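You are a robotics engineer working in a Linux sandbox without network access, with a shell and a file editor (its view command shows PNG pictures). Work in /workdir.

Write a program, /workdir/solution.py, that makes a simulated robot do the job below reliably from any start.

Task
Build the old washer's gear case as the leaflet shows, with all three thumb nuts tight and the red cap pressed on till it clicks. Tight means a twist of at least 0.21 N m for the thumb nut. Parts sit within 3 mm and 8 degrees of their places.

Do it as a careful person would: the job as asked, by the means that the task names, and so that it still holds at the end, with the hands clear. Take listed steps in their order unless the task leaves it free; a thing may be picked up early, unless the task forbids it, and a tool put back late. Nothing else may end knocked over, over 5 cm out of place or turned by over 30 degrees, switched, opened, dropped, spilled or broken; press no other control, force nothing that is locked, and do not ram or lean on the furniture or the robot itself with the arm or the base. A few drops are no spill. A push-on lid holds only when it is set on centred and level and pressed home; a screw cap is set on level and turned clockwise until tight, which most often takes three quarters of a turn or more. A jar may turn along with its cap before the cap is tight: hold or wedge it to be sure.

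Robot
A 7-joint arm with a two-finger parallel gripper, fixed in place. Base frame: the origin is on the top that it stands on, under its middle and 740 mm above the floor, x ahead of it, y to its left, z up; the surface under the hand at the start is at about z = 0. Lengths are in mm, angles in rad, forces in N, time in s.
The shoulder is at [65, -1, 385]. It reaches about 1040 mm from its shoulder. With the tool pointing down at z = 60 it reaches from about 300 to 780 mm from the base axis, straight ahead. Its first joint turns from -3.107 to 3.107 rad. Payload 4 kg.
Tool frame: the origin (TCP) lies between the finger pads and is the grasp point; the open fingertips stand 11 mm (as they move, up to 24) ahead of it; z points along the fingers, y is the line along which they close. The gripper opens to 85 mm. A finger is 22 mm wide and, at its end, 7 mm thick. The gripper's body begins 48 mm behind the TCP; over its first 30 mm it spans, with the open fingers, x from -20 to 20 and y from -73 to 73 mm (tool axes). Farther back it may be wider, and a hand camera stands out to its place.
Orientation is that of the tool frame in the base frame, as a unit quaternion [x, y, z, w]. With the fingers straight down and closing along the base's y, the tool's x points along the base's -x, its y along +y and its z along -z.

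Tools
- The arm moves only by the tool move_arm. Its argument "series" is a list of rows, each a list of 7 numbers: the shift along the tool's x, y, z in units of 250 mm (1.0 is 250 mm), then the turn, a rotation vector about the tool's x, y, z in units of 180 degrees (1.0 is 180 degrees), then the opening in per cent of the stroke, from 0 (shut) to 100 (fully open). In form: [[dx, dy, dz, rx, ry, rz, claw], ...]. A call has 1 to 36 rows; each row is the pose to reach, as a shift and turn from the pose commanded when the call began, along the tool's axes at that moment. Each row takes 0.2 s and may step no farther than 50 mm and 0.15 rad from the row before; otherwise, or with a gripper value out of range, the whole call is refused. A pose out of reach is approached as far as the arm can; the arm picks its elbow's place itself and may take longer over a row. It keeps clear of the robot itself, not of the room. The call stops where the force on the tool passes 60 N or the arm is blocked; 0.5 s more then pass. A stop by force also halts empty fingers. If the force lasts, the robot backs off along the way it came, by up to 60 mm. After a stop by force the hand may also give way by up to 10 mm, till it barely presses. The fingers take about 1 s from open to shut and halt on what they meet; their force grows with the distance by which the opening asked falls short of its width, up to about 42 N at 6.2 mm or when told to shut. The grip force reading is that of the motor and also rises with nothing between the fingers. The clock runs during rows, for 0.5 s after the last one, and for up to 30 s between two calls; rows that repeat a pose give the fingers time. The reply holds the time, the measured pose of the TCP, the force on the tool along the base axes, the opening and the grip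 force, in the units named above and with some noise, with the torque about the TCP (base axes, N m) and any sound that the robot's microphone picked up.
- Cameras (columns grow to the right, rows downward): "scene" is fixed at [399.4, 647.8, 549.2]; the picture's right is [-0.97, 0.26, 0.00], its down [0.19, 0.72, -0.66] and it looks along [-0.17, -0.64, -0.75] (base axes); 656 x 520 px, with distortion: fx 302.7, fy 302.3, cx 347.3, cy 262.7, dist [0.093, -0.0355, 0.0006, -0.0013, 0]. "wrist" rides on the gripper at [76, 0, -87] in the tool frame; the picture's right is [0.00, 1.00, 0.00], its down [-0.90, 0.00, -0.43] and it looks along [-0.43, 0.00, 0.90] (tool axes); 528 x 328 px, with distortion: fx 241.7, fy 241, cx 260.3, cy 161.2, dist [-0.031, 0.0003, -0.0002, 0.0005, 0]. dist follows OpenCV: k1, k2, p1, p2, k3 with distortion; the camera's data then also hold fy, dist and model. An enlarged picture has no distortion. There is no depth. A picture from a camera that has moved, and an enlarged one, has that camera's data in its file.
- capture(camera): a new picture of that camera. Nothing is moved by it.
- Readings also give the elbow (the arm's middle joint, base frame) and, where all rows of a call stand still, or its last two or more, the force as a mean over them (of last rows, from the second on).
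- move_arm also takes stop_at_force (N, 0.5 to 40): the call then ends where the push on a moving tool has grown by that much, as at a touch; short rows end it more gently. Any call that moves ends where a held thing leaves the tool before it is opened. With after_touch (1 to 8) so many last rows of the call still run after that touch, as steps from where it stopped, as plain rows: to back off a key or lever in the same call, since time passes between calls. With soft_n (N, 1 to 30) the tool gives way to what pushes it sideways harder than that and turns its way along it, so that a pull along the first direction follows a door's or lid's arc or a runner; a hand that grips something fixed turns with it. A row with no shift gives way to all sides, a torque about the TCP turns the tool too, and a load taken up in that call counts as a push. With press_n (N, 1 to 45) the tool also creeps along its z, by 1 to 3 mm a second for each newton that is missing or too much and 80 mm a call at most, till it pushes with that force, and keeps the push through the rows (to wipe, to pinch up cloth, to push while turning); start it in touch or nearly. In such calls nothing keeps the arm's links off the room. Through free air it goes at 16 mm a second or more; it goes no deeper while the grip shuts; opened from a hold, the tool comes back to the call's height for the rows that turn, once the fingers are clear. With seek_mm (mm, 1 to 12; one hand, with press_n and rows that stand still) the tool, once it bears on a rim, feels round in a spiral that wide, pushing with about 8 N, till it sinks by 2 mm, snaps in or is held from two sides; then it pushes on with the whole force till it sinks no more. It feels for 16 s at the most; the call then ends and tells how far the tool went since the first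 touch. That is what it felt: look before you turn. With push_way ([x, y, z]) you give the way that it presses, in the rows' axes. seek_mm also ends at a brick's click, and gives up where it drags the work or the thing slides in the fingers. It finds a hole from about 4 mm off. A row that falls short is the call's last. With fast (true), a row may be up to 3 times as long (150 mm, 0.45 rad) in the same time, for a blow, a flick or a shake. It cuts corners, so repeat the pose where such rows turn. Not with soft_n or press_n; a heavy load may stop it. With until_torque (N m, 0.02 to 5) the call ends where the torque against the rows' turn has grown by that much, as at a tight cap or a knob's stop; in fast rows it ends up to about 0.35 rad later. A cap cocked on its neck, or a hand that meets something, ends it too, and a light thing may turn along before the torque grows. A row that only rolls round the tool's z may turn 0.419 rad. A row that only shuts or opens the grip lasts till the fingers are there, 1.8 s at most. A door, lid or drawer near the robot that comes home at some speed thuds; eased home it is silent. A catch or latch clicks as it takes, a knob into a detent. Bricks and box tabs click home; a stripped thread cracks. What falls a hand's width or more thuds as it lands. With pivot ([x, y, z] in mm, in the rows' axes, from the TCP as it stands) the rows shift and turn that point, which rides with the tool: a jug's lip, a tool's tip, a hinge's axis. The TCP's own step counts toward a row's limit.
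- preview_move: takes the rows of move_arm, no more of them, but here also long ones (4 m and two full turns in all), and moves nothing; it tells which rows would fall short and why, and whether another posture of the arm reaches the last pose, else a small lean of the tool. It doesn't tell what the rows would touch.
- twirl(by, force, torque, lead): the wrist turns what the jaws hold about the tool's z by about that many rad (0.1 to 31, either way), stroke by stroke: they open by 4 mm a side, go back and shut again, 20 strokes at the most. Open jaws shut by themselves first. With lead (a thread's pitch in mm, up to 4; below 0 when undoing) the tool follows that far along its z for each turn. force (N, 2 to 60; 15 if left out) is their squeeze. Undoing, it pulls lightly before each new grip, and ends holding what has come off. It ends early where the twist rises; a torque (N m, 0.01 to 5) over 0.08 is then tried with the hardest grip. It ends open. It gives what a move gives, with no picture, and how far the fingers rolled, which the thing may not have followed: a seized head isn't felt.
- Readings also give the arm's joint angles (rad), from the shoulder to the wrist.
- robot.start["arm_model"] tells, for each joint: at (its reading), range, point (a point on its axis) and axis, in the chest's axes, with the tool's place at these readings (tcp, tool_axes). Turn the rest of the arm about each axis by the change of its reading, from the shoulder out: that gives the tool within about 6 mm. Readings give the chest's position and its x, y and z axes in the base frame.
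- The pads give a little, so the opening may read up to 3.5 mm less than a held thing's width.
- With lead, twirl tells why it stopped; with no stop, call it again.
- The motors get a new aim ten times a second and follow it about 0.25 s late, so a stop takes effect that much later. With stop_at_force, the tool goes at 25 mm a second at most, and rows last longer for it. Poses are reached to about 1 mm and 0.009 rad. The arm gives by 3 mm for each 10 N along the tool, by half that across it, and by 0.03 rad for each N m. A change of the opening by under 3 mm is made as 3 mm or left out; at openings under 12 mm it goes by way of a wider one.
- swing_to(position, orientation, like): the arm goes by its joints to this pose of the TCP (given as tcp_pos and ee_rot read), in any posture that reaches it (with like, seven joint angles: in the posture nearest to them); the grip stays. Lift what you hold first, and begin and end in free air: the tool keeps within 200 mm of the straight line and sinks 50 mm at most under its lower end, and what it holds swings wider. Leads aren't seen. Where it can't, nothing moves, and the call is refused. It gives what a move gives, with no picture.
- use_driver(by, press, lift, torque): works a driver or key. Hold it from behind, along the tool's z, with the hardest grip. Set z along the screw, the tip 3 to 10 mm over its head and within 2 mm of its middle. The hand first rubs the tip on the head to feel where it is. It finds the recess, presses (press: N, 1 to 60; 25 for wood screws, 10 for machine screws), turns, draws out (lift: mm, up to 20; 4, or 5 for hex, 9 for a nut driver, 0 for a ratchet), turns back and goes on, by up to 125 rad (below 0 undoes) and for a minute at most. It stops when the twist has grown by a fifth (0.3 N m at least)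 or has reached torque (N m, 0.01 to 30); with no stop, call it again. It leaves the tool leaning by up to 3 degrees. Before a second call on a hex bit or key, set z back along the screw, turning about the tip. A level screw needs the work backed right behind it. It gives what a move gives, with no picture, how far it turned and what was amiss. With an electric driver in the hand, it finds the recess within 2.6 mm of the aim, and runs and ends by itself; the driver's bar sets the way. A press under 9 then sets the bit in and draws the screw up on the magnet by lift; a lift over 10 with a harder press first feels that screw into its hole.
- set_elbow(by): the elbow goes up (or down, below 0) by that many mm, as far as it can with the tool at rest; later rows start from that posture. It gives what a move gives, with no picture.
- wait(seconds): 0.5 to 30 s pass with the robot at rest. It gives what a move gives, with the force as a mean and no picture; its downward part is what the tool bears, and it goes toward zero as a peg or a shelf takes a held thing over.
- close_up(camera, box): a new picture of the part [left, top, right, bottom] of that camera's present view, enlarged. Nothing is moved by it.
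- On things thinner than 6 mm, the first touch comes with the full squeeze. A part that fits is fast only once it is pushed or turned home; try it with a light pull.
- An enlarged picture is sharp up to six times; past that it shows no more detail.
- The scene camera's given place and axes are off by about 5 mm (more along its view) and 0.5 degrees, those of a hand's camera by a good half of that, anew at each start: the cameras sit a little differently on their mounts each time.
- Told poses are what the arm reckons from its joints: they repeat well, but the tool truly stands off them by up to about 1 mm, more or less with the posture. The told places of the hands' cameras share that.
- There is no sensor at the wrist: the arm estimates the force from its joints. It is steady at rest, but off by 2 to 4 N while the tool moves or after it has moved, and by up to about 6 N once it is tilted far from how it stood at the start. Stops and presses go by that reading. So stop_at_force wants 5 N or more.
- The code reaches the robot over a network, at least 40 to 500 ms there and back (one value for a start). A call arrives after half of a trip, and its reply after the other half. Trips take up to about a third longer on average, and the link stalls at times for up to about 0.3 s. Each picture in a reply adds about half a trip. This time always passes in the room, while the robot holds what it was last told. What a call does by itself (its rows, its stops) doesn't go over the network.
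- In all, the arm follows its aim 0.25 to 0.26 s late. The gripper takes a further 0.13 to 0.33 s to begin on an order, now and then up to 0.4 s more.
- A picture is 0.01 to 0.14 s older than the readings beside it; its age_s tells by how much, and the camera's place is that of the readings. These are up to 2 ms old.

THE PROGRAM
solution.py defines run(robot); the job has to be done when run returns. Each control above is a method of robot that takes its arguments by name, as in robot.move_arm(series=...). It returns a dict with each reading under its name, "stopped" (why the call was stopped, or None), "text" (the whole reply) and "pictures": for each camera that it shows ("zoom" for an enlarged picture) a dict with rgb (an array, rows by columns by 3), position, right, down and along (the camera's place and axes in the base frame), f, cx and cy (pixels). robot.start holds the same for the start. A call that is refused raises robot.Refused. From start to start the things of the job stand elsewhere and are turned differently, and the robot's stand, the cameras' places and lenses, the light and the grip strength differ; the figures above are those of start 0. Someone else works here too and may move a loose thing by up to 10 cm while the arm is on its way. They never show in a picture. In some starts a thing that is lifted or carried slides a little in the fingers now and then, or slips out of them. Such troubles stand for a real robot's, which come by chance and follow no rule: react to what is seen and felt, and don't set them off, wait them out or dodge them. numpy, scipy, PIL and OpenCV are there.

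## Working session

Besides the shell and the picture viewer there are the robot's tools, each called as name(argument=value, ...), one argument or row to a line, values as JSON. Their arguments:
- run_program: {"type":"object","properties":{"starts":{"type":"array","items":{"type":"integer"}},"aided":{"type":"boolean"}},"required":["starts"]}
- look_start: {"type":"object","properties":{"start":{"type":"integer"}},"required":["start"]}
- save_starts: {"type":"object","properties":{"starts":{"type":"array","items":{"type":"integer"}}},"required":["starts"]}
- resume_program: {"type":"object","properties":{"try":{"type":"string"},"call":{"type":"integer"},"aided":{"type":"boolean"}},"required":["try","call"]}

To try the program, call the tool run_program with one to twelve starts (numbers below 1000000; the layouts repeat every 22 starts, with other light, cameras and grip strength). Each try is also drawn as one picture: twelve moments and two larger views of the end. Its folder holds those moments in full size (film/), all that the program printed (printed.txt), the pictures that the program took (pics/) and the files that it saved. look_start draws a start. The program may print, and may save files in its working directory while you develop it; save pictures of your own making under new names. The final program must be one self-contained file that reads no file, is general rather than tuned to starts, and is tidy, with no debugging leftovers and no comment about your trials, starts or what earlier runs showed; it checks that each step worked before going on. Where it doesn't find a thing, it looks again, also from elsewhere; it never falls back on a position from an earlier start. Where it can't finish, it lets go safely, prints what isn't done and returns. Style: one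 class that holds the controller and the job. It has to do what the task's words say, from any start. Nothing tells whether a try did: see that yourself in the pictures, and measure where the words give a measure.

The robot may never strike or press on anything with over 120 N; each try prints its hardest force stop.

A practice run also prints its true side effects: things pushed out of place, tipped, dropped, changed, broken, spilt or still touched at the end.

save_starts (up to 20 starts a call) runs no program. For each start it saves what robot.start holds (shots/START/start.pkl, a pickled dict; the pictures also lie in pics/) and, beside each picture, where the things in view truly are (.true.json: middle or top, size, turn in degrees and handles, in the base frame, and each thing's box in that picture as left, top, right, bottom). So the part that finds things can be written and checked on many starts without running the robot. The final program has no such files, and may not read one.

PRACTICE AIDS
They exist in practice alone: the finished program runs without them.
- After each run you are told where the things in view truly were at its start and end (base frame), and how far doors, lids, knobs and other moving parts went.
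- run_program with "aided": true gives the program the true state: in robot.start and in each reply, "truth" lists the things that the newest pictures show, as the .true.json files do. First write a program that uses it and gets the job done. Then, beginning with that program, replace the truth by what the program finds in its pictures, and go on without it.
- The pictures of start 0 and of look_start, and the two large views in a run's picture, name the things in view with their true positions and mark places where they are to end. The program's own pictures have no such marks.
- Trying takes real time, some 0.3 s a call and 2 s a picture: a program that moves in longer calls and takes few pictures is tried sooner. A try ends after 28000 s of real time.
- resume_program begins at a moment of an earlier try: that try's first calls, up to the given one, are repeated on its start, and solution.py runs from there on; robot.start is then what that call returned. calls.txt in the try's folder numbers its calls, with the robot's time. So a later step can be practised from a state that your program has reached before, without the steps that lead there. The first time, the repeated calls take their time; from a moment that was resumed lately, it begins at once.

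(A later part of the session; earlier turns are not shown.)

```bash
cd /workdir && sed -n 1000,1510p dev/main.py
```

```text
            # In a wider picture the gears' teeth blur into the circles that are looked for.
            wider = self.recognise(self.look(middle(thing), 100), thing)
            if wider and wider.likeness > (seen.likeness + .15 if seen else .36):
                seen = wider
        if not seen:
            self.refuted.append(middle(thing))
        return seen

    def recognise(self, view, thing):
        """The part that a close view shows near the thing's place, if any."""
        name = thing.name
        spins = np.radians([0, -2, 2, -4, 4, -6, 6]) if name == 'cover' else [0]
        guesses = [thing.pose @ frame(turn=UP * spin) for spin in spins]
        pose, score = self.fit(view, name, guesses, 11, 12, [.1 * UP] * (name == 'cover'))
        fits = [(pose, score)]
        if not is_upright(thing) or score < .42:
            anyhow = [frame(middle(thing), turn) @ frame(-UP * height(name) / 2)
                      for turn in attitudes(name) if radius(name) < 30]
            raised = surface(thing)[:, 2].min() > self.floor + 3.5
            fits += [self.fit_tilted(view, name, some, 11, rise)
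                     for some, rise in ((guesses, 16), (guesses, 0), (anyhow, 3 * raised)) if some]
        fits = [self.judge(view, name, *fitted) for fitted in fits]
        fits = [self.settled(view, fit, 6, self.others(thing))
                for fit in fits if fit.likeness > .27]
        return max(filter(None, fits), default=None,
                   key=lambda fit: fit.likeness + .04 * is_upright(fit))

    # ------------------------------------------------------------------ handling parts

    def grasps(self, thing):
        """(cost, stance, gap) for the ways in which the fingers can close on a part."""
        kind, axis = KINDS[thing.name], thing.pose[:3, 2]
        standing, ground = axis[2] > .8, surface(thing)[:, 2].min()
        places = waists(thing.name)
        for (cost, yaw), lean in product(self.yaws(210), np.arange(LEANS[0], LEANS[1], .07)):
            across, ahead = level(yaw + np.pi / 2), np.sin(lean) * level(yaw) - np.cos(lean) * UP
            slant = wrapped(lean + np.arctan2(axis @ level(yaw), axis[2]))
            cost, ways = cost + 100 * abs(axis @ across), []
            if abs(axis @ across) > .2:
                continue
            if standing and -.15 < slant < .4:
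                tips = top(thing) + (thing.name == 'ring') * RING_WALL * across
                tips += level(yaw) * np.tan(slant) * kind.depth / 2
                tips -= axis * (kind.depth - 8 * abs(slant))
                ways.append((60 * abs(slant) + 60 * max(0, -slant), tips, kind.width))
            elif not standing:
                cost += 120 * abs(slant - np.clip(slant, *LEANS)) + 20 * abs(lean)
                within_reach = places if abs(slant) < 1.7 else places[:1]
                for (z, width), depth in product(within_reach, (7, 3)):
                    tips = apply(thing.pose, UP * z) + depth * ahead
                    tips[2] = max(tips[2], ground + 1.5 + 11 * abs(np.sin(lean)))
                    awkward = abs(z - (height(thing.name) - 10)) + 70 * (self.off_mat(tips) > 0)
                    ways.append((awkward - 3 * depth, tips, width))
            for (awkward, tips, width), margin in product(ways, (10, 5)):
                stance = np.r_[tips - ahead * fingertip(min(width, STROKE)), yaw, lean]
                cost_in_all = cost + awkward + 30 * self.tries_at(stance) + 8 * (10 - margin)
                if width + margin < STROKE:
                    yield cost_in_all, stance, width + margin

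    def tries_at(self, stance):
        """How often the present part has been gripped or pushed in much this stance."""
        return sum((abs(stance - other) < (20, 20, 20, .4, .2)).all() for other in self.tried)

    def pick(self, name):
        """Take the part of this kind that lies nearest to the base."""
        if self.missing(name):
            self.search(name)
        thing = min((thing for thing in self.loose if thing.name == name),
                    key=lambda thing: np.linalg.norm(middle(thing) - middle(self.built[0])))
        seen = self.locate(thing)
        self.forget(thing)
        if not seen:
            raise Setback('it is no longer where it was')
        self.loose.append(seen)
        if self.fumbles == 2:
            self.fumbles = 0
            self.drag(seen)
            raise Setback('it had to be drawn to where there is more room')
        self.fumbles += 1
        stance, opening = self.roomiest(self.grasps(seen), seen)
        self.opening = opening
        self.tried.append(stance)
        self.travel(stance)
        self.move(stance, step=5, guard=10)
        if self.tool[2, 3] > stance[2] + 2.5:
            raise Setback('the fingers met something beside it')
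        self.grip(0)
        if self.gap < 3:
            if seen.likeness < .36 or self.fumbles > 1:
                self.refuted.append(middle(seen))
            self.forget(seen)
            raise Setback('the fingers closed on nothing')
        if not KINDS[name].width - 3.5 < self.gap < opening - 2:
            raise Setback('the fingers did not close on it')
        self.forget(seen)
        pose = np.linalg.inv(self.tool) @ seen.pose
        squaring = np.cross(pose[:3, 2], pose[:3, 2] * (1, 0, 1))
        pose = turned(pose, squaring, UP * fingertip(self.gap))
        pose[1, 3] = RING_WALL * (name == 'ring')
        self.held, self.snapped, self.fumbles = Thing(name, pose), False, 0

    def drag(self, thing):
        """With the fingertips on top of it, draw a part that is hemmed in toward more room."""
        points, outward = surface(thing), middle(thing) - middle(self.built[0])
        crown = points[points[:, 2] > points[:, 2].max() - 1.5].mean(0)
        near = [other for other in self.others(thing)
                if np.linalg.norm(middle(other) - middle(thing)) < radius(other.name) + 90]
        home, choices = self.poise(crown, 0, 4, thing), []
        for way in level(spaced(16)):
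            steps = [Thing(thing.name, frame(way * length + 3 * UP) @ thing.pose)
                     for length in (7, 14, 21, 28)]
            stuck = sum(overlap(step, other) for step in steps for other in near)
            end = np.r_[(crown + 22 * way)[:2], home, self.goal[3:]]
            cost = 40 * stuck - 15 * way @ outward / np.linalg.norm(outward)
            choices.append((cost + 30 * self.tries_at(end), end, 0))
        end, _ = self.roomiest(choices, thing)
        self.tried.append(end)
        self.rise_to(home - 6, step=3, guard=7)
        self.rise_to(self.goal[2] - 3, free=False)
        self.move(np.r_[end[:2], self.goal[2:]], step=4, guard=15)
        self.forget(thing)

    def in_hand(self):
        """The held part in the base frame."""
        return Thing(self.held.name, self.tool @ self.held.pose)

    def foot(self):
        return self.in_hand().pose[:3, 3]

    def slant(self):
        """The lean of the hand in which the held part is upright."""
        return np.arctan2(self.held.pose[0, 2], -self.held.pose[2, 2])

    def stance_for(self, foot, yaw):
        """The stance in which the held part stands upright with its foot at this point."""
        stance = np.r_[0, 0, 0, yaw, self.slant()]
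        stance[:3] = foot - (tool_pose(stance) @ self.held.pose)[:3, 3]
        return stance

    def measure_held(self, view):
        """Measure how the part sits between the fingers; False if it is not seen there."""
        name, expected = self.in_hand()[:2]
        forward, across = self.tool[:3, :2].T
        tips = apply(self.tool, UP * (fingertip(self.gap) - 3))
        axes = [.1 * across] + {'cover': [.1 * UP], 'ring': [.1 * forward]}.get(name, [])
        droops = np.arange(0, .2, .025) if name == 'ring' else [0]
        guesses = [turned(expected, forward * droop, tips) for droop in droops]
        pose, score = self.fit(view, name, guesses, 6, 6, axes, doubt=.015)
        swung = self.swung(view, pose) if name == 'sun' else None
        if swung is not None:
            pose, score = swung, 1
        elif score < .5:
            guesses = [turned(expected, across * a, tips) for a in np.arange(-12, 13) * .04]
            other, better = self.fit(view, name, guesses, 12, 12, axes)
            if better > score + .07:
                pose, score = other, better
        if score > .25:
            self.held = Thing(name, np.linalg.inv(self.tool) @ pose)
        return score > .25

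    def swung(self, view, pose):
        """The sun's pose, swung about its tip onto its gear; None if no gear is seen there.

        The teeth hide the gear's rim from `fit`, but the smooth face ends sharply at their roots.
        """
        (r, z, _), tip = KINDS['sun'].section[2], top(Thing('sun', pose))
        circles = np.multiply.outer(r + np.array([-1.45, -.45, .55]), level(spaced(200))) + UP * z

        def sharpness(swing):
            brightness = sample(view.hues, self.project(view, apply(swing, circles)))[..., 2]
            on_face, at_roots = abs(np.diff(brightness, axis=0)).clip(0, .15).mean(1)
            return at_roots - on_face

        turns = product(np.arange(-.021, .022, .003), np.arange(-.36, .36, .003))
        best = max((turned(pose, view.tool[:3, :2] @ turn, tip) for turn in turns), key=sharpness)
        return best if sharpness(best) > .05 else None

    def let_go(self):
        """Let go of the held part and rise clear of it."""
        part = self.in_hand()
        self.release()
        self.held, self.last_seen = None, middle(part)
        self.rise_to(max(surface(part)[:, 2].max() + 36, self.clear_height(self.goal)))
        return part

    def set_down(self):
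        """Put the held part on a free spot of the mat, as upright as the hand's lean allows."""
        self.regroup()
        if not self.held:
            return
        self.measure_held(self.look(surface(self.in_hand()), 12))
        name, lean = self.held.name, np.clip(self.slant(), *LEANS)
        may_topple = abs(self.slant() - lean) > .25
        needed = max(radius(name), height(name) * may_topple)
        spots = apply(self.mat, square(self.mat_size[1] / 2, 30).reshape(-1, 3))
        spots = spots[self.off_mat(spots) < -needed - 10]
        taken = np.vstack([surface(thing) for thing in self.built + self.loose])[::3, :2]
        rooms = [np.linalg.norm(taken - spot[:2], axis=1).min() - needed for spot in spots]
        costs = 3 * (45 - np.array(rooms)).clip(0)
        costs += np.linalg.norm(spots - self.tool[:3, 3], axis=1) / 20
        choices = []
        for cost, yaw in self.yaws(180, 15):
            part = Thing(name, tool_pose(np.r_[0, 0, 0, yaw, lean]) @ self.held.pose)
            offset = np.r_[-middle(part)[:2], self.floor - surface(part)[:, 2].min()]
            stances = [np.r_[spot + offset, yaw, lean] for spot in spots]
            choices += [(cost + more + 30 * self.tries_at(stance), stance, self.gap + 6)
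                        for more, stance in zip(costs, stances)]
        stance, _ = self.roomiest(choices)
        self.tried.append(stance)
        self.travel(stance)
        self.move(stance - (0, 0, 2, 0, 0), step=5, guard=8)
        pose, self.offered = self.let_go().pose, False
        righted = frame(pose[:3, 3], UP * np.arctan2(pose[1, 0], pose[0, 0]))
        self.loose.append(Thing(name, pose if may_topple else righted))

    def yaw_for(self, seat):
        """The yaw in which to put the held part on its seat."""
        if self.held.name == 'cover':
            ear = (tool_pose(self.stance_for(seat[:3, 3], 0)) @ self.held.pose)[:3, 0]
            turn = np.arctan2(seat[1, 0], seat[0, 0]) - np.arctan2(ear[1], ear[0])
            return wrapped(turn, self.front, 2 * np.pi / 3)
        stance, _ = self.roomiest((cost, self.stance_for(seat[:3, 3], yaw), self.gap + 6)
                                  for cost, yaw in self.yaws())
        return stance[3]

    def sight(self, seat, peg, entry):
        """Bring the held part over its peg and measure both; the seat follows the peg."""
        name, target = self.held.name, np.r_[seat[:2, 3], entry]
        stance = self.stance_for(target + 14 * UP, self.yaw_for(seat))
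        if radius(name) < 30:
            lift = max(self.clear_height(stance) - stance[2], 0)
            ray = (tool_pose(stance) @ self.eye)[:3, 3] + lift * UP - target
            hidden = radius(name) + 9 - (lift + 14) * .8 * np.hypot(*ray[:2]) / ray[2]
            stance[:3] -= level(stance[3]) * max(hidden, 0)
        self.travel(stance)
        view = self.look(np.vstack([surface(self.in_hand()), target + 9 * level(spaced(4))]), 6)
        if not self.measure_held(view):
            self.set_down()
            raise Setback('it was not seen in the hand')
        if radius(name) < 30:
            tip = TIPS[peg.name]
            expected = frame((*target[:2], top(peg)[2] - height(tip)))
            pose, score = self.fit(view, tip, [expected], 5, doubt=.02)
            for known in [seat] + [thing.pose for thing in self.built]:
                known[:2, 3] += (pose[:2, 3] - target[:2]) * (score > .4)

    def start_on(self, target, yaw):
        """Lower the held part onto a peg's top; True if it has begun to slip over it."""
        near = self.stance_for(target + 7 * UP, yaw)
        self.move(np.r_[near[:2], self.goal[2], near[3:]])
        if self.move(near, step=5, guard=10):
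            return False
        self.move(near - (0, 0, 5, 0, 0))
        self.move(self.stance_for(target - 4.5 * UP, yaw), step=3, free=False)
        return self.foot()[2] < target[2] - 1.2

    def slide_down(self, seat, yaw):
        """Lower the held part toward its seat, giving way to the peg; True if it got there."""
        for _ in range(6):
            before = self.foot()
            self.move(self.stance_for(np.r_[before[:2], seat[2, 3] - 2], yaw), step=4, guard=12)
            if self.foot()[2] < seat[2, 3] + 1.5:
                return True
            if self.held.name == 'planet':
                # A planet that has caught on its bush comes free with a twist under a light push.
                deeper = self.foot() - 4.5 * UP
                self.move(*(self.stance_for(deeper, yaw + turn) for turn in (0, .25, -.25, 0)),
                          step=4, free=False)
            if self.foot()[2] > before[2] - .3:
                break
        return False

    def put_on(self, seat, peg, entry):
        """Put the held part on its peg, as far down as it goes in the fingers, and let go."""
        name = self.held.name
        for nudge in NUDGES:
            self.sight(seat, peg, entry)
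            if not -.3 < self.slant() < .5:
                break
            yaw, self.offered = self.yaw_for(seat) if name == 'cover' else self.goal[3], True
            if not self.start_on(apply(frame((*seat[:2, 3], entry), UP * yaw), (*nudge, 0)), yaw):
                continue
            if name in PRESS_FITS:
                deeper = np.r_[self.foot()[:2], entry - 11]
                self.move(self.stance_for(deeper, yaw), step=3, free=False)
            elif not self.slide_down(seat, yaw):
                # Lifting a planet that has jammed would pull its bush off the pin.
                if radius(name) > 30 or entry - self.foot()[2] < (1.8 if name == 'planet' else 3):
                    continue
            self.let_go()
            return
        self.set_down()
        raise Setback('it would not go on')

    def height_on(self, name, seat, entry):
        """How high over its seat a part sits on its peg, or None if it is not seen there."""
        upright = [frame(UP * z) @ seat for z in np.arange(0, entry - seat[2, 3] + 3, 3)]
        cocked = [pose @ frame(turn=turn)
                  for pose in upright for turn in square(.08, .08).reshape(-1, 3)]
        for yaw in (self.goal[3], self.front + (1 if self.goal[3] < self.front else -1)):
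            self.travel(np.r_[seat[:2, 3], entry + height(name) + 36, yaw, 0])
            view = self.look([seat[:3, 3], top(Thing(name, upright[-1]))], radius(name) + 4)
            for guesses in (upright, cocked):
                pose, score = self.fit(view, name, guesses, 2, 2, np.eye(3)[:2] * .1)
                needed = .3 if self.tint(view, name, pose)[0] > .25 else .5
                if name == 'sun':
                    # By its outline alone, a bush in line with the bare post passes for its tip.
                    pose = self.swung(view, pose)
                if score > needed and pose is not None and np.linalg.norm((pose - seat)[:2, 3]) < 4:
                    return (pose - seat)[2, 3] + radius(name) * max(np.hypot(*pose[:2, 2]) - .06, 0)
        return None

    def poise(self, point, gap, above, skip=None):
        """Hold the fingertips a little over a point; the TCP's height if they rest on it."""
        home = point + UP * fingertip(gap)
        stances = [(cost, np.r_[home, yaw, 0]) for cost, yaw in self.yaws()]
        stance, _ = self.roomiest(((cost + 9 * self.tries_at(stance), stance, gap + 6)
                                   for cost, stance in stances), skip)
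        self.tried.append(stance)
        self.travel(stance + (0, 0, above + 12, 0, 0))
        self.grip(gap)
        self.rise_to(home[2] + above + 3)
        return home[2]

    def press(self, thing, above):
        """Push a part home with the fingertips; True if it went home.

        A press fit is pushed harder by steps, a loose one only lightly: if it has caught, it
        would give with a jerk, and it comes free when the push is taken off.
        """
        home = self.poise(top(thing), 0 if thing.name in ('cap', 'sun', 'bush') else 15, above)
        done, before = False, home + max(above, 2)
        limit = 23 if thing.name in PRESS_FITS else min(6 + len(self.tried), 16)
        for beyond in np.minimum((8, 11, 16, 20, 23, 23), limit):
            self.rise_to(max(before, home) - beyond, step=4, free=False)
            reached = self.tool[2, 3]
            stands = max(before - .4, home - 3) < reached < home + 1.5
            done = self.snapped if thing.name == 'cap' else stands
            if done:
                break
            before = reached
        self.release()
        self.withdraw()
        return done

    def feel(self, nut):
        """How high over its seat a nut stands on its stud."""
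        above = self.touch(self.poise(top(nut), 15, 12) - 3) - top(nut)[2]
        self.rise_to(self.tool[2, 3] + 10)
        return above

    def twist(self, steps):
        """The mean torque against some small clockwise steps of the hand."""
        readings = []
        for _ in range(steps):
            self.roll(.05)
            readings.append(self.torque)
        return np.mean(readings)

    def screw(self, nut, above, angle, gauge=False):
        """Turn a nut clockwise, stroke by stroke, from where `feel` left the hand.

        A nut that is tight slips in the fingers; with `gauge`, tell the twist that this takes.
        """
        kind, strokes = KINDS['nut'], int(angle / 4.6) + 1
        home, swing = top(nut) + UP * (fingertip(kind.width) - kind.depth), angle / strokes
        first, twist = self.azimuth(home) + swing / 2, None
        self.grip(kind.width + 9)
        for stroke in range(strokes):
            self.roll(self.goal[3] - first)
            gauging = gauge and stroke == strokes - 1
            idle = self.twist(10) if gauging else 0
            self.move(np.r_[home + UP * above, first, 0])
            self.grip(0)
            if abs(self.gap - kind.width) > 3.5:
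                raise Setback('the fingers did not close on it')
            sink = min(PITCH * swing / (2 * np.pi), max(above, 0))
            self.roll(swing, sink + .5, until_torque=2.5 * TIGHT)
            above -= sink
            twist = self.twist(7) - idle if gauging else None
            self.grip(kind.width + 9)
        self.withdraw()
        return twist

    def regroup(self):
        """After a setback: note whether the part is still held, and rise clear."""
        if self.held:
            self.grip(0)
            if self.gap < 5:
                self.held, self.last_seen = None, self.tool[:3, 3]
        if not self.held and self.gap > max(self.opening + 3, 5):
            self.grip(self.gap + 8)
        if self.strained:
            self.untwist()
        self.withdraw()

    # ------------------------------------------------------------------ the job

    def install(self, name, seat, peg, entry=None):
        """Put one part in its place and make sure that it sits there."""
        entry = top(peg)[2] if entry is None else entry
        self.tried, self.refuted, self.last_seen = [], [], seat[:3, 3]
        self.searches, self.offered, forced = 0, False, False
        for _ in range(30):
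            try:
                self.regroup()
                let_go = self.offered and not self.held
                above = self.height_on(name, seat, entry) if let_go else None
                if above is None or (name == 'ring' and above > 2):
                    self.offered = forced = False
                    if not self.held:
                        self.pick(name)
                    if not -.3 < self.slant() < .5 or self.gap > KINDS[name].width + 3.5:
                        self.set_down()
                    else:
                        self.put_on(seat, peg, entry)
                elif above > SLACK.get(name, 2.4 if forced else -9 if name in PRESS_FITS else 1.6):
                    forced = self.press(Thing(name, seat), above)
                else:
                    self.built.append(Thing(name, seat))
                    return self.built[-1]
            except Setback as setback:
                print(f'{name}: {setback}')
        raise RuntimeError(f'the {name} could not be fitted')

    def run_down(self, nut):
        """Screw a nut down to just short of the cover."""
        for _ in range(8):
            try:
                self.regroup()
                self.tried, above = [], self.feel(nut)
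                if above < 1:
                    return
                self.screw(nut, above, 2 * np.pi * (above - .6) / PITCH)
            except Setback as setback:
                print(f'nut: {setback}')
        raise RuntimeError('a nut does not run down its stud')

    def tighten(self, nut, gauge):
        """Turn a nut till it sits on the cover and, with `gauge`, is felt to be tight."""
        twist = None
        for _ in range(5):
            try:
                self.regroup()
                self.tried, above = [], self.feel(nut)
                if above < .6 and twist is not None and twist > TIGHT:
                    return True
                twist = self.screw(nut, above, 2 * np.pi * max(above, 0) / PITCH + 2.5, gauge)
                if not gauge:
                    return False
            except Setback as setback:
                print(f'nut: {setback}')
        return False

    def fasten(self, nuts):
        """Tighten the nuts evenly: one that is tight long before the others cocks the cover."""
        for nut in nuts:
            self.run_down(nut)
        for nut in nuts:
            self.tighten(nut, gauge=False)
        self.doubts += ['a nut was not felt to be tight'
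                        for nut in nuts if not self.tighten(nut, gauge=True)]

    def build(self):
        """The leaflet's steps, in their order."""
        self.survey()
        base, post, *pegs = self.built
        self.install('bearing', over(post, 0), post)
        bushes = [self.install('bush', over(pin, 0), pin) for pin in pegs[:4]]
        for bush in bushes:
            self.install('planet', over(bush, 10), bush)
        gear_tops = over(post, height('bearing') + GEAR)[2, 3]
        sun = self.install('sun', over(post, height('bearing')), post, gear_tops - 1.5)
        self.install('bearing', over(sun, GEAR), sun)
        ring = self.install('ring', over(base, PLATE), None, gear_tops)
        cover = self.install('cover', over(ring, height('ring')), sun)
        self.fasten([self.install('nut', over(stud, height('ring') + EAR_TOP), stud)
                     for stud in pegs[4:]])
        seal = self.install('seal', over(cover, height('cover')), sun)
        pulley = self.install('pulley', over(seal, height('seal')), sun)
        self.install('cap', over(pulley, height('pulley')), sun)

    def finish(self):
        """Put down whatever is still held and take the hand well clear."""
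        for last_resort in (False, False, True):
            try:
                self.regroup()
                if self.held and last_resort:
                    self.rise_to(self.floor, step=5, guard=8)
                    self.let_go()
                elif self.held:
                    self.set_down()
                self.rise_to(max(self.goal[2], self.floor + 220))
                return
            except (Setback, self.robot.Refused) as trouble:
                print(f'While withdrawing: {trouble}')

    def run(self):
        try:
            self.build()
            print(f'The gear case is built, but {self.doubts[0]}.' if self.doubts else
                  'The gear case is built: the thumb nuts are tight and the cap has clicked.')
        except Exception as trouble:
            left = {name: COUNTS[name] - self.count(name, self.built) for name in PARTS}
            listed = ', '.join(f'{count} {name}' for name, count in left.items() if count)
            print(f'Not finished: {trouble}. Still to be fitted: {listed}.')
        self.finish()


def run(robot):
    Builder(robot).run()
```

```bash
cd /workdir && cat dev/hooks.py; cat dev/mk.sh dev/ev.sh dev/lg.sh; cat dev/x_neg.py; cat /tmp/e.py; ls -d runs/028*
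```

```text
# ======================= development hooks (not part of the final program) =======================
import pickle as _pk, time as _time, traceback as _tb, os as _os, sys as _sys
np.set_printoptions(precision=2, suppress=True, linewidth=200)
_LOG = open('log.txt', 'a', buffering=1)
_S = SimpleNamespace(n=0, t=0., views=0, inst=0, depth=0)
def _log(*a): print(*a, file=_LOG)
def _r(x, d=1): return np.round(np.asarray(x, float), d).tolist()

class _Robot:
    def __init__(self, robot): self._robot = robot; self.start = robot.start; self.Refused = robot.Refused
    def __getattr__(self, name):
        f = getattr(self._robot, name)
        def call(**k):
            t0 = _time.time()
            try: r = f(**k)
            except self.Refused as e:
                _log('REFUSED', name, e, k); raise
            _S.n += 1; _S.t = r.get('t', _S.t)
            who = _sys._getframe(1); chain = []
            while who and len(chain) < 3:
                if who.f_code.co_name not in ('send', 'move', 'rise_to', 'call', 'wrapper', '<listcomp>'): chain.append(who.f_code.co_name)
                who = who.f_back
            opts = {a: b for a, b in k.items() if a not in ('series', 'camera')}
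            extra = [l for l in r['text'].split('\n') if not l.startswith(('t:', 'tcp_pos', 'ee_rot', 'force:', 'ft_torque', 'finger_', 'joint angles', 'elbow', 'chest', 'picture', 'truth', 'joints allow', 'mean force'))]
            if 'tcp_pos' in r and name != 'close_up':
                _log(f"#{_S.n} t={_S.t:.0f} r={_time.time()-t0:.0f} {name}[{len(k.get('series', []))}] {'<'.join(chain[:2])} {opts or ''} p={_r(r['tcp_pos'])} F={_r(r['force'])} T={_r(r['ft_torque'], 3)} gap={r['finger_gap']} gf={r['finger_force']} j7={r['joint angles'][6]:.2f}", ' | '.join(extra)[:330])
            else:
                _log(f"#{_S.n} t={_S.t:.0f} {name} {'<'.join(chain[:2])} {opts}")
            return r
        return call

_mv = Builder.make_view
def _make_view(self, picture, tool, gap):
    v = _mv(self, picture, tool, gap); v.rgb = picture['rgb']; v.n = _S.n; v.k = 0
    p = {k: picture[k] for k in ('position', 'right', 'down', 'along', 'f', 'cx', 'cy', 'rgb')}
    p.update(R=tool[:3, :3], tcp=tool[:3, 3], gap=gap, mount=self.mount, held=tuple(self.held) if self.held else None)
    _pk.dump(p, open(f'v{_S.n:04d}.pkl', 'wb'))
    return v
Builder.make_view = _make_view
_fit = Builder.fit
def _fit2(self, view, name, guesses, span, *a, **k):
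    pose, score = _fit(self, view, name, guesses, span, *a, **k)
    who = _sys._getframe(1).f_code.co_name
    if who not in ('candidates', 'adjust', '<listcomp>', '<genexpr>', 'fit_tilted'):
        tint = self.tint(view, name, pose)
        _log(f"   fit {who} {name} {_r(pose[:3, 3], 2)} axis {_r(pose[:2, 2], 3)} head {np.degrees(np.arctan2(pose[1, 0], pose[0, 0])):.1f} score {score:.2f} tint {_r(tint, 2)} d={_r(pose[:3, 3] - guesses[0][:3, 3])}")
        im = cv2.resize(view.rgb[:, :, ::-1], None, fx=2, fy=2, interpolation=cv2.INTER_CUBIC)
        P, _, w = self.outline(view, name, pose)
        for u, ww in zip(self.project(view, apply(pose, P)), w):
            cv2.circle(im, (int((u.real + .5) * 32 - 8), int((u.imag + .5) * 32 - 8)), 16, (0, 0, 255) if ww == 1 else (255, 0, 255), -1, cv2.LINE_AA, 4)
        cv2.putText(im, f'{who} {name} {score:.2f}', (4, im.shape[0] - 8), 0, .9, (0, 255, 255), 2)
        cv2.imwrite(f'o{view.n:04d}_{view.k}.jpg', im, [1, 80]); view.k += 1
    return pose, score
Builder.fit = _fit2
def _traced(name, show):
    f = getattr(Builder, name)
    def wrapper(self, *a, **k):
        try: out = f(self, *a, **k)
        except Setback as e:
            _log(f'  !! {name}: Setback {e}'); raise
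        _log(f'  -> {name}', show(self, a, out)); return out
    setattr(Builder, name, wrapper)
def _things(ts): return '; '.join(f'{t.name} {t.pose[0, 3]:.0f},{t.pose[1, 3]:.0f},{t.pose[2, 3]:.0f} {t.likeness:.2f}' + ('' if t.pose[2, 2] > .99 else f' ax{_r(t.pose[:3, 2], 2)}') for t in sorted(ts, key=lambda t: t.name))
for _n in _TRACE:
    if hasattr(Builder, _n): _traced(_n, lambda s, a, o: o if not isinstance(o, np.ndarray) else _r(o, 2))
_traced('locate', lambda s, a, o: _things([a[0]]) + ' => ' + (_things([o]) if o else 'None'))
_traced('candidates', lambda s, a, o: _things(o) if len(a) > 3 and a[3] < 175 else '.') if 0 else None
_traced('take_stock', lambda s, a, o: _things(s.loose))
_traced('measure_base', lambda s, a, o: f'{_r(s.built[0].pose[:3, 3], 2)} {_r(s.built[2].pose[:3, 3], 2)} {_r(s.built[6].pose[:3, 3], 2)} mount {_r(s.mount[:3, 3], 2)} {_r(Rotation.from_matrix(s.mount[:3, :3]).as_rotvec(), 4)}')

_cand = Builder.candidates
def _cand2(self, view, name, spot, span, fallen=False):
    out = _cand(self, view, name, spot, span, fallen)
    if fallen: _log('  -> fallen', view.n, _r(spot, 0), _things([t for t in out if t.likeness > .15]))
    return out
Builder.candidates = _cand2
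def _plain(x):
    if isinstance(x, Thing): return ('#T', *x)
    if isinstance(x, list): return [_plain(y) for y in x]
    return x
def _unplain(x):
    if isinstance(x, tuple) and x and isinstance(x[0], str) and x[0] == '#T': return Thing(*x[1:])
    if isinstance(x, list): return [_unplain(y) for y in x]
    return x
_install, _survey = Builder.install, Builder.survey
def _install2(self, name, seat, *a, **k):
    _S.inst += 1
    if _RESUME and _S.inst < _S.resume_inst: return Thing(name, seat)
    if _RESUME and _S.inst == _S.resume_inst: self.built = _S.built
    if _S.inst > _STOP: raise RuntimeError('dev stop')
    _log(f'== install {_S.inst} {name} at call {_S.n} t={_S.t:.0f} real={_time.time() - _S.t0:.0f}')
    _pk.dump((_S.n, _S.inst, {k: _plain(v) for k, v in self.__dict__.items() if k not in ('robot', 'reply')}), open(f'state{_S.inst:02d}.pk', 'wb'))
    return _install(self, name, seat, *a, **k)
def _survey2(self):
    if not _RESUME: return _survey(self)
    _S.n, _S.resume_inst, state = _pk.load(open(_RESUME, 'rb'))
    self.__dict__.update({k: _unplain(v) for k, v in state.items()})
    _S.built = self.built; self.built = self.built[:9]
Builder.install, Builder.survey = _install2, _survey2

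_bld = Builder.build
def _bld2(self):
    try: _bld(self)
    except Exception: _log(_tb.format_exc()); raise
Builder.build = _bld2

def run(robot):
    _S.t0 = _time.time()
    if _RESUME:
        first = _pk.load(open(_os.path.dirname(_RESUME) + '/start.pk', 'rb'))
        robot.start.update({k: first[k] for k in ('arm_model',) if k not in robot.start})
        robot.start.setdefault('pictures', {}).update(first['pictures'])
    _pk.dump({k: v for k, v in robot.start.items() if k != 'truth'}, open('start.pk', 'wb'))
    try: Builder(_Robot(robot)).run()
    except Exception:
        _log(_tb.format_exc()); print(_tb.format_exc()[-600:])
    _log(f'== end at call {_S.n} t={_S.t:.0f} real={_time.time() - _S.t0:.0f}')
#!/bin/bash
# usage: mk.sh [stop_after_installs] [resume_state] [extra_file]
cd /workdir
{ cat dev/main.py; echo; echo "_STOP=${1:-99}; _RESUME='${2:-}'; _TRACE=['sight','start_on','slide_down','height_on','press','feel','screw','tighten','run_down','pick','put_on','search','untwist']"; cat dev/hooks.py; [ -n "$3" ] && cat $3; } > solution.py
python -c "import ast;ast.parse(open('/workdir/solution.py').read())"
#!/bin/bash
# usage: ev.sh run from to [width] : events only
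awk -v a=$2 -v b=$3 '/^#/{n=substr($1,2)+0; next} n>=a && n<=b && !/take_stock|-> pick|-> sight|^ +\[/{print n, $0}' /workdir/runs/$1/log.txt | sed -E 's/ +/ /g; s/; the commanded.*//; s/ head [-0-9.]*//' | cut -c1-${4:-190}
#!/bin/bash
# usage: lg.sh run from to [width]
sed -E 's/ ?\|? ?joints allow a turn[^]]*\]//; s/mean force: \[[^]]*\]//; s/ T=\[[^]]*\]//; s/move_arm//; s/; the commanded pose.*//; s/the force on the tool changed by as much as was asked/GUARD/' /workdir/runs/$1/log.txt | awk -v a=$2 -v b=$3 '/^#/{n=substr($1,2)+0} n>=a && n<=b' | grep -v close_up | cut -c1-${4:-200}

_inst3 = _install
def _install(self, name, seat, peg, entry=None):
    try:
        self.regroup(); self.opening = KINDS[name].width + 6
        _log('NEG', name, self.height_on(name, seat, top(peg)[2] if entry is None else entry))
    except Setback as e: print('neg', e)
    _S.trial = name == 'sun'
    return _inst3(self, name, seat, peg, entry)
_put0 = Builder.put_on
def _put(self, seat, peg, entry):
    if _S.trial:
        _S.trial = False
        for k in range(6):
            self.sight(seat, peg, entry); yaw = self.goal[3]; target = np.r_[seat[:2, 3], entry]; self.offered = True
            near = self.stance_for(target + 7 * UP, yaw)
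            self.move(np.r_[near[:2], self.goal[2], near[3:]])
            self.move(near, step=5, guard=10); errs = []
            for _ in range(1 + 3 * (k % 2)):
                self.move(near - (0, 0, 5, 0, 0)); errs.append(_r((self.foot() - target)[:2]))
                if np.linalg.norm(errs[-1]) < .35: break
            self.move(self.stance_for(target - 4.5 * UP, yaw), step=3, free=False)
            _log('TRY', k, errs, _r(self.foot() - target), self.foot()[2] < entry - 1.2)
    return _put0(self, seat, peg, entry)
Builder.put_on = _put
_traced('swung', lambda s, a, o: None if o is None else (_r(o[:3, 3], 2), _r(o[:2, 2], 3)))
f='/workdir/dev/main.py'; s=open(f).read()
def rep(a,b,n=1):
    global s
    assert s.count(a)==n,(s.count(a),a); s=s.replace(a,b)
def between(a,b,new):
    global s
    i=s.index(a); j=s.index(b,i); s=s[:i]+new+s[j:]
def save(): open(f,'w').write(s)
runs/028_start6601
runs/028_start6603
runs/028_start6604
runs/028_start8815
runs/028_start8816
runs/028_start8817
runs/028_start8818
runs/028_start8819
runs/028_start8822
runs/028_start8823
runs/028_start8826
```

```bash
cd /workdir && grep -n '== install\|== end' runs/028_start6603/log.txt; grep 'take_stock' runs/028_start6603/log.txt | head -12 | cut -c1-900; cat runs/028_start6603/printed.txt | head -50
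```

```text
26:== install 1 bearing at call 20 t=41 real=79
92:== install 2 bush at call 63 t=110 real=260
131:== install 3 bush at call 84 t=146 real=347
170:== install 4 bush at call 105 t=181 real=432
209:== install 5 bush at call 126 t=218 real=526
248:== install 6 planet at call 147 t=252 real=625
291:== install 7 planet at call 172 t=294 real=796
336:== install 8 planet at call 199 t=339 real=1014
406:== install 9 planet at call 245 t=402 real=1327
462:== install 10 sun at call 279 t=454 real=1541
582:== install 11 bearing at call 345 t=544 real=1739
1562:== end at call 857 t=1669 real=3572
  -> take_stock bearing 526,473,7 0.71; bearing 475,473,7 0.69; bush 594,416,7 0.75; bush 484,416,7 0.68; bush 539,416,7 0.63; bush 649,415,7 0.62; cap 489,266,7 0.64; nut 584,473,7 0.69; nut 634,473,7 0.65; nut 684,472,7 0.55; ring 614,299,7 0.52; sun 484,341,7 0.46
  -> take_stock bearing 526,473,7 0.71; bearing 475,473,7 0.69; bush 594,416,7 0.75; bush 484,416,7 0.68; bush 539,416,7 0.63; bush 649,415,7 0.62; cap 490,265,7 0.68; nut 584,473,7 0.69; nut 634,473,7 0.65; nut 684,472,7 0.55; planet 215,465,7 0.43; ring 614,299,7 0.52; sun 484,341,7 0.48
  -> take_stock bearing 526,473,7 0.71; bearing 475,473,7 0.69; bush 594,416,7 0.75; bush 484,416,7 0.68; bush 539,416,7 0.63; bush 649,415,7 0.62; cap 490,265,7 0.68; cover 160,315,7 0.47; nut 584,473,7 0.69; nut 634,473,7 0.65; nut 684,472,7 0.55; planet 29,464,7 0.44; planet 153,465,7 0.43; planet 215,465,7 0.43; planet 91,465,7 0.40; pulley 28,345,7 0.67; ring 614,299,7 0.52; seal 23,266,7 0.73; sun 484,341,7 0.48
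  -> take_stock cap 490,265,7 0.68; cover 160,315,7 0.47; nut 584,472,7 0.67; nut 634,472,7 0.63; nut 684,472,7 0.55; pulley 28,345,7 0.67; ring 614,299,7 0.52; seal 23,266,7 0.73
  -> take_stock cap 490,265,7 0.66; cover 160,315,7 0.47; nut 584,472,7 0.67; nut 634,472,7 0.63; nut 684,472,7 0.55; pulley 28,345,7 0.67; ring 614,299,7 0.52; seal 23,266,7 0.73
  -> take_stock cap 490,265,7 0.64; cover 160,315,7 0.47; nut 584,472,7 0.67; nut 634,472,7 0.63; nut 684,472,7 0.55; pulley 28,345,7 0.67; ring 614,299,7 0.52; seal 23,266,7 0.73
  -> take_stock cap 490,265,7 0.61; cover 160,315,7 0.47; nut 584,472,7 0.67; nut 634,472,7 0.63; nut 684,472,7 0.55; pulley 28,345,7 0.67; ring 614,299,7 0.52; seal 23,266,7 0.73
  -> take_stock cap 490,266,7 0.71; cover 160,315,7 0.47; nut 584,472,7 0.67; nut 634,472,7 0.63; nut 684,472,7 0.55; pulley 28,345,7 0.67; ring 614,299,7 0.52; seal 23,266,7 0.73
  -> take_stock cap 490,266,7 0.71; cover 160,315,7 0.47; nut 584,472,7 0.67; nut 634,472,7 0.63; nut 684,472,7 0.55; pulley 28,345,7 0.67; ring 614,299,7 0.52; seal 23,266,7 0.73
  -> take_stock cap 490,266,7 0.65; cover 160,315,7 0.47; nut 584,472,7 0.67; nut 634,472,7 0.63; nut 684,472,7 0.55; pulley 28,345,7 0.67; ring 614,299,7 0.52; seal 23,266,7 0.73
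  -> take_stock cap 490,266,7 0.67; cover 160,315,7 0.47; nut 584,472,7 0.67; nut 634,472,7 0.63; nut 684,472,7 0.55; pulley 28,345,7 0.67; ring 614,299,7 0.52; seal 23,266,7 0.73
  -> take_stock cap 490,266,7 0.63; cover 160,315,7 0.47; nut 584,472,7 0.67; nut 634,472,7 0.63; nut 684,472,7 0.55; pulley 28,345,7 0.67; ring 614,299,7 0.52; seal 23,266,7 0.73
bearing: stopped in row 1: the held thing left the tool; the commanded pose is now the measured one
bearing: it is no longer where it was
bearing: the fingers closed on nothing
bearing: the fingers closed on nothing
bearing: it is no longer where it was
bearing: it is no longer where it was
bearing: it is no longer where it was
bearing: it had to be drawn to where there is more room
bearing: the fingers closed on nothing
bearing: the fingers closed on nothing
bearing: it had to be drawn to where there is more room
bearing: the fingers closed on nothing
bearing: the fingers closed on nothing
bearing: it had to be drawn to where there is more room
bearing: the fingers closed on nothing
bearing: the fingers closed on nothing
bearing: it is no longer where it was
bearing: it had to be drawn to where there is more room
bearing: the fingers closed on nothing
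bearing: it is no longer where it was
bearing: the fingers met something beside it
bearing: it had to be drawn to where there is more room
bearing: the fingers closed on nothing
bearing: the fingers closed on nothing
bearing: it had to be drawn to where there is more room
bearing: the fingers closed on nothing
bearing: the fingers met something beside it
bearing: it had to be drawn to where there is more room
bearing: it is no longer where it was
bearing: the fingers closed on nothing
bearing: the fingers closed on nothing
Not finished: the bearing could not be fitted. Still to be fitted: 1 bearing, 1 ring, 1 cover, 3 nut, 1 seal, 1 pulley, 1 cap.
```

```bash
cd /workdir && grep -h '^NEG' runs/028_*/log.txt | sort | uniq -c | sort -k3 | head -40; for r in runs/028_*; do echo $r; grep -h '^TRY' $r/log.txt; done
```

```text
     22 NEG bearing None
     44 NEG bush None
     10 NEG cap None
     10 NEG cover None
     30 NEG nut None
     44 NEG planet None
     10 NEG pulley None
      1 NEG ring -1.468797576698052
      1 NEG ring 0.8842203285080839
      8 NEG ring None
     10 NEG seal None
     11 NEG sun None
runs/028_start6601
TRY 0 [[-0.3, 0.2]] [0.2, 0.3, -4.2] True
TRY 1 [[0.5, 0.5], [0.5, 0.5], [-0.6, 0.0], [-0.6, 0.0]] [0.4, 0.2, -3.9] True
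TRY 2 [[-0.0, -0.7]] [-0.2, 0.3, -5.0] True
TRY 3 [[0.7, 0.4], [-0.1, 0.3]] [0.0, -0.5, -4.1] True
TRY 4 [[0.4, -0.2]] [-0.1, -0.2, -4.4] True
TRY 5 [[0.0, -0.0]] [0.2, -0.0, -4.6] True
runs/028_start6603
TRY 0 [[-0.1, 0.1]] [0.2, 0.5, -4.8] True
TRY 1 [[0.9, 0.2], [0.7, 0.1], [-0.7, 0.4], [-0.8, 0.5]] [-0.3, -0.9, -4.6] True
TRY 2 [[0.0, -1.0]] [0.5, 0.6, -3.4] True
TRY 3 [[0.3, 0.2], [0.4, 0.2], [0.3, 0.2], [0.2, -0.3]] [0.5, 0.3, -4.6] True
TRY 4 [[-0.4, 0.4]] [0.1, 0.8, -4.2] True
TRY 5 [[-0.0, 0.4], [0.2, 0.5], [0.2, 0.5], [0.1, 0.5]] [-0.2, -0.5, -4.7] True
runs/028_start6604
TRY 0 [[0.5, -0.3]] [0.1, 0.4, -4.8] True
TRY 1 [[-0.7, 0.6], [-0.6, -0.6], [-0.2, -0.7], [-0.0, 0.2]] [-0.0, 0.4, -4.6] True
TRY 2 [[-0.3, 0.4]] [0.4, 0.9, 1.2] False
TRY 3 [[-0.3, 0.0]] [0.2, -0.1, -5.0] True
TRY 4 [[-0.5, -0.6]] [-0.1, 0.4, -4.6] True
TRY 5 [[0.3, 0.2], [0.4, 0.3], [0.3, 0.2], [0.4, 0.1]] [0.2, 0.7, 0.9] False
runs/028_start8815
TRY 0 [[0.0, -0.3]] [0.0, -0.2, -4.3] True
TRY 1 [[0.9, 0.3], [-0.3, 1.0], [-0.5, -0.3], [0.8, -0.4]] [-0.3, 0.3, -4.8] True
TRY 2 [[0.7, -0.1]] [-0.6, -0.4, -4.4] True
TRY 3 [[0.2, -0.1]] [0.3, -0.3, -4.2] True
TRY 4 [[0.2, -0.2]] [-0.8, -0.2, -4.7] True
TRY 5 [[-0.4, 0.1], [-0.5, 0.1], [0.6, -0.0], [0.5, -0.0]] [-0.0, 0.2, -4.7] True
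runs/028_start8816
TRY 0 [[-0.2, 0.2]] [-0.3, -0.2, -4.7] True
TRY 1 [[0.1, -0.0]] [-0.1, 0.5, -3.9] True
TRY 2 [[-0.2, -0.1]] [0.0, 0.2, -4.0] True
TRY 3 [[0.3, -0.3], [0.4, -0.2], [0.4, -0.2], [0.3, -0.3]] [-0.5, 0.1, -4.6] True
TRY 4 [[-0.3, 0.1]] [-0.4, 0.3, -4.7] True
TRY 5 [[0.6, 0.1], [0.5, 0.0], [0.6, 0.0], [-0.6, 0.5]] [-0.1, -0.7, -5.0] True
runs/028_start8817
TRY 0 [[0.4, 0.2]] [0.6, -0.1, -4.8] True
TRY 1 [[-0.4, 0.2], [0.3, -0.6], [0.2, -0.6], [-0.3, 0.3]] [0.3, 0.3, -4.3] True
TRY 2 [[-0.2, -0.2]] [-0.7, -0.2, -5.0] True
TRY 3 [[-0.2, 0.0]] [-0.1, 0.3, -4.2] True
TRY 4 [[-0.7, -0.6]] [0.0, 0.0, -4.5] True
TRY 5 [[-0.7, 0.0], [0.1, -0.6], [0.1, -0.5], [-0.6, 0.6]] [0.7, -0.1, -4.5] True
runs/028_start8818
TRY 0 [[0.5, 0.3]] [0.4, -0.3, -4.0] True
TRY 1 [[-0.6, 0.3], [-0.1, 1.1], [0.7, 0.2], [-0.3, -0.5]] [0.1, -0.2, -4.5] True
TRY 2 [[-0.3, 0.5]] [-0.1, 0.2, -4.2] True
TRY 3 [[0.5, -0.5], [0.4, -0.4], [-0.6, 0.3], [-0.5, 0.2]] [0.3, -0.0, -4.7] True
TRY 4 [[0.1, 0.2]] [0.2, -0.1, -4.7] True
TRY 5 [[0.1, 0.2]] [0.3, -0.0, -4.4] True
runs/028_start8819
TRY 0 [[0.0, 0.8]] [0.6, -0.1, -4.2] True
TRY 1 [[0.3, 0.8], [0.1, 0.3]] [-0.4, 0.1, -4.4] True
TRY 2 [[0.3, -0.3]] [0.4, -0.1, -4.0] True
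TRY 3 [[-0.2, -0.6], [-0.2, -0.6], [0.6, 0.5], [-0.2, 1.0]] [-0.2, -0.3, -4.8] True
TRY 4 [[-0.6, 0.6]] [0.3, -0.1, -4.5] True
TRY 5 [[0.1, 0.4], [-0.2, 0.1]] [0.4, -0.6, -4.7] True
runs/028_start8822
TRY 0 [[0.1, 0.4]] [-0.2, -0.2, -4.2] True
TRY 1 [[0.5, 0.2], [0.7, 0.3], [0.7, 0.3], [0.0, 0.7]] [0.0, 0.5, -4.6] True
TRY 2 [[-0.0, 0.1]] [-0.1, 0.5, -4.6] True
TRY 3 [[-0.2, -0.2]] [-0.0, -0.1, -4.0] True
TRY 4 [[-0.4, 0.0]] [-0.0, 0.0, -4.3] True
TRY 5 [[-0.2, 0.0]] [0.2, 0.2, -4.2] True
runs/028_start8823
TRY 0 [[0.5, 0.7]] [0.2, -0.4, -4.1] True
TRY 1 [[0.4, -0.1], [0.1, -0.0]] [-0.3, 0.5, -4.8] True
TRY 2 [[0.5, 0.7]] [0.3, 0.0, -4.2] True
TRY 3 [[0.1, 0.2]] [-0.9, 0.2, -4.4] True
TRY 4 [[-0.2, 0.2]] [-0.1, 0.3, -4.4] True
TRY 5 [[0.1, 0.2]] [-0.3, -0.0, -4.4] True
runs/028_start8826
TRY 0 [[0.4, -0.1]] [-0.2, -0.1, -5.0] True
TRY 1 [[0.3, -0.5], [0.3, -0.5], [-0.2, 0.9], [-0.2, 0.8]] [-0.1, -0.4, -4.3] True
TRY 2 [[0.3, 0.4]] [-0.0, 0.2, -4.1] True
TRY 3 [[-0.3, 0.5], [-0.3, 0.5], [0.4, 0.3], [0.4, 0.5]] [-0.3, -0.5, -4.3] True
TRY 4 [[0.2, -0.2]] [-0.2, 0.1, -4.8] True
TRY 5 [[-0.1, 0.2]] [-0.2, -0.2, -4.4] True
```

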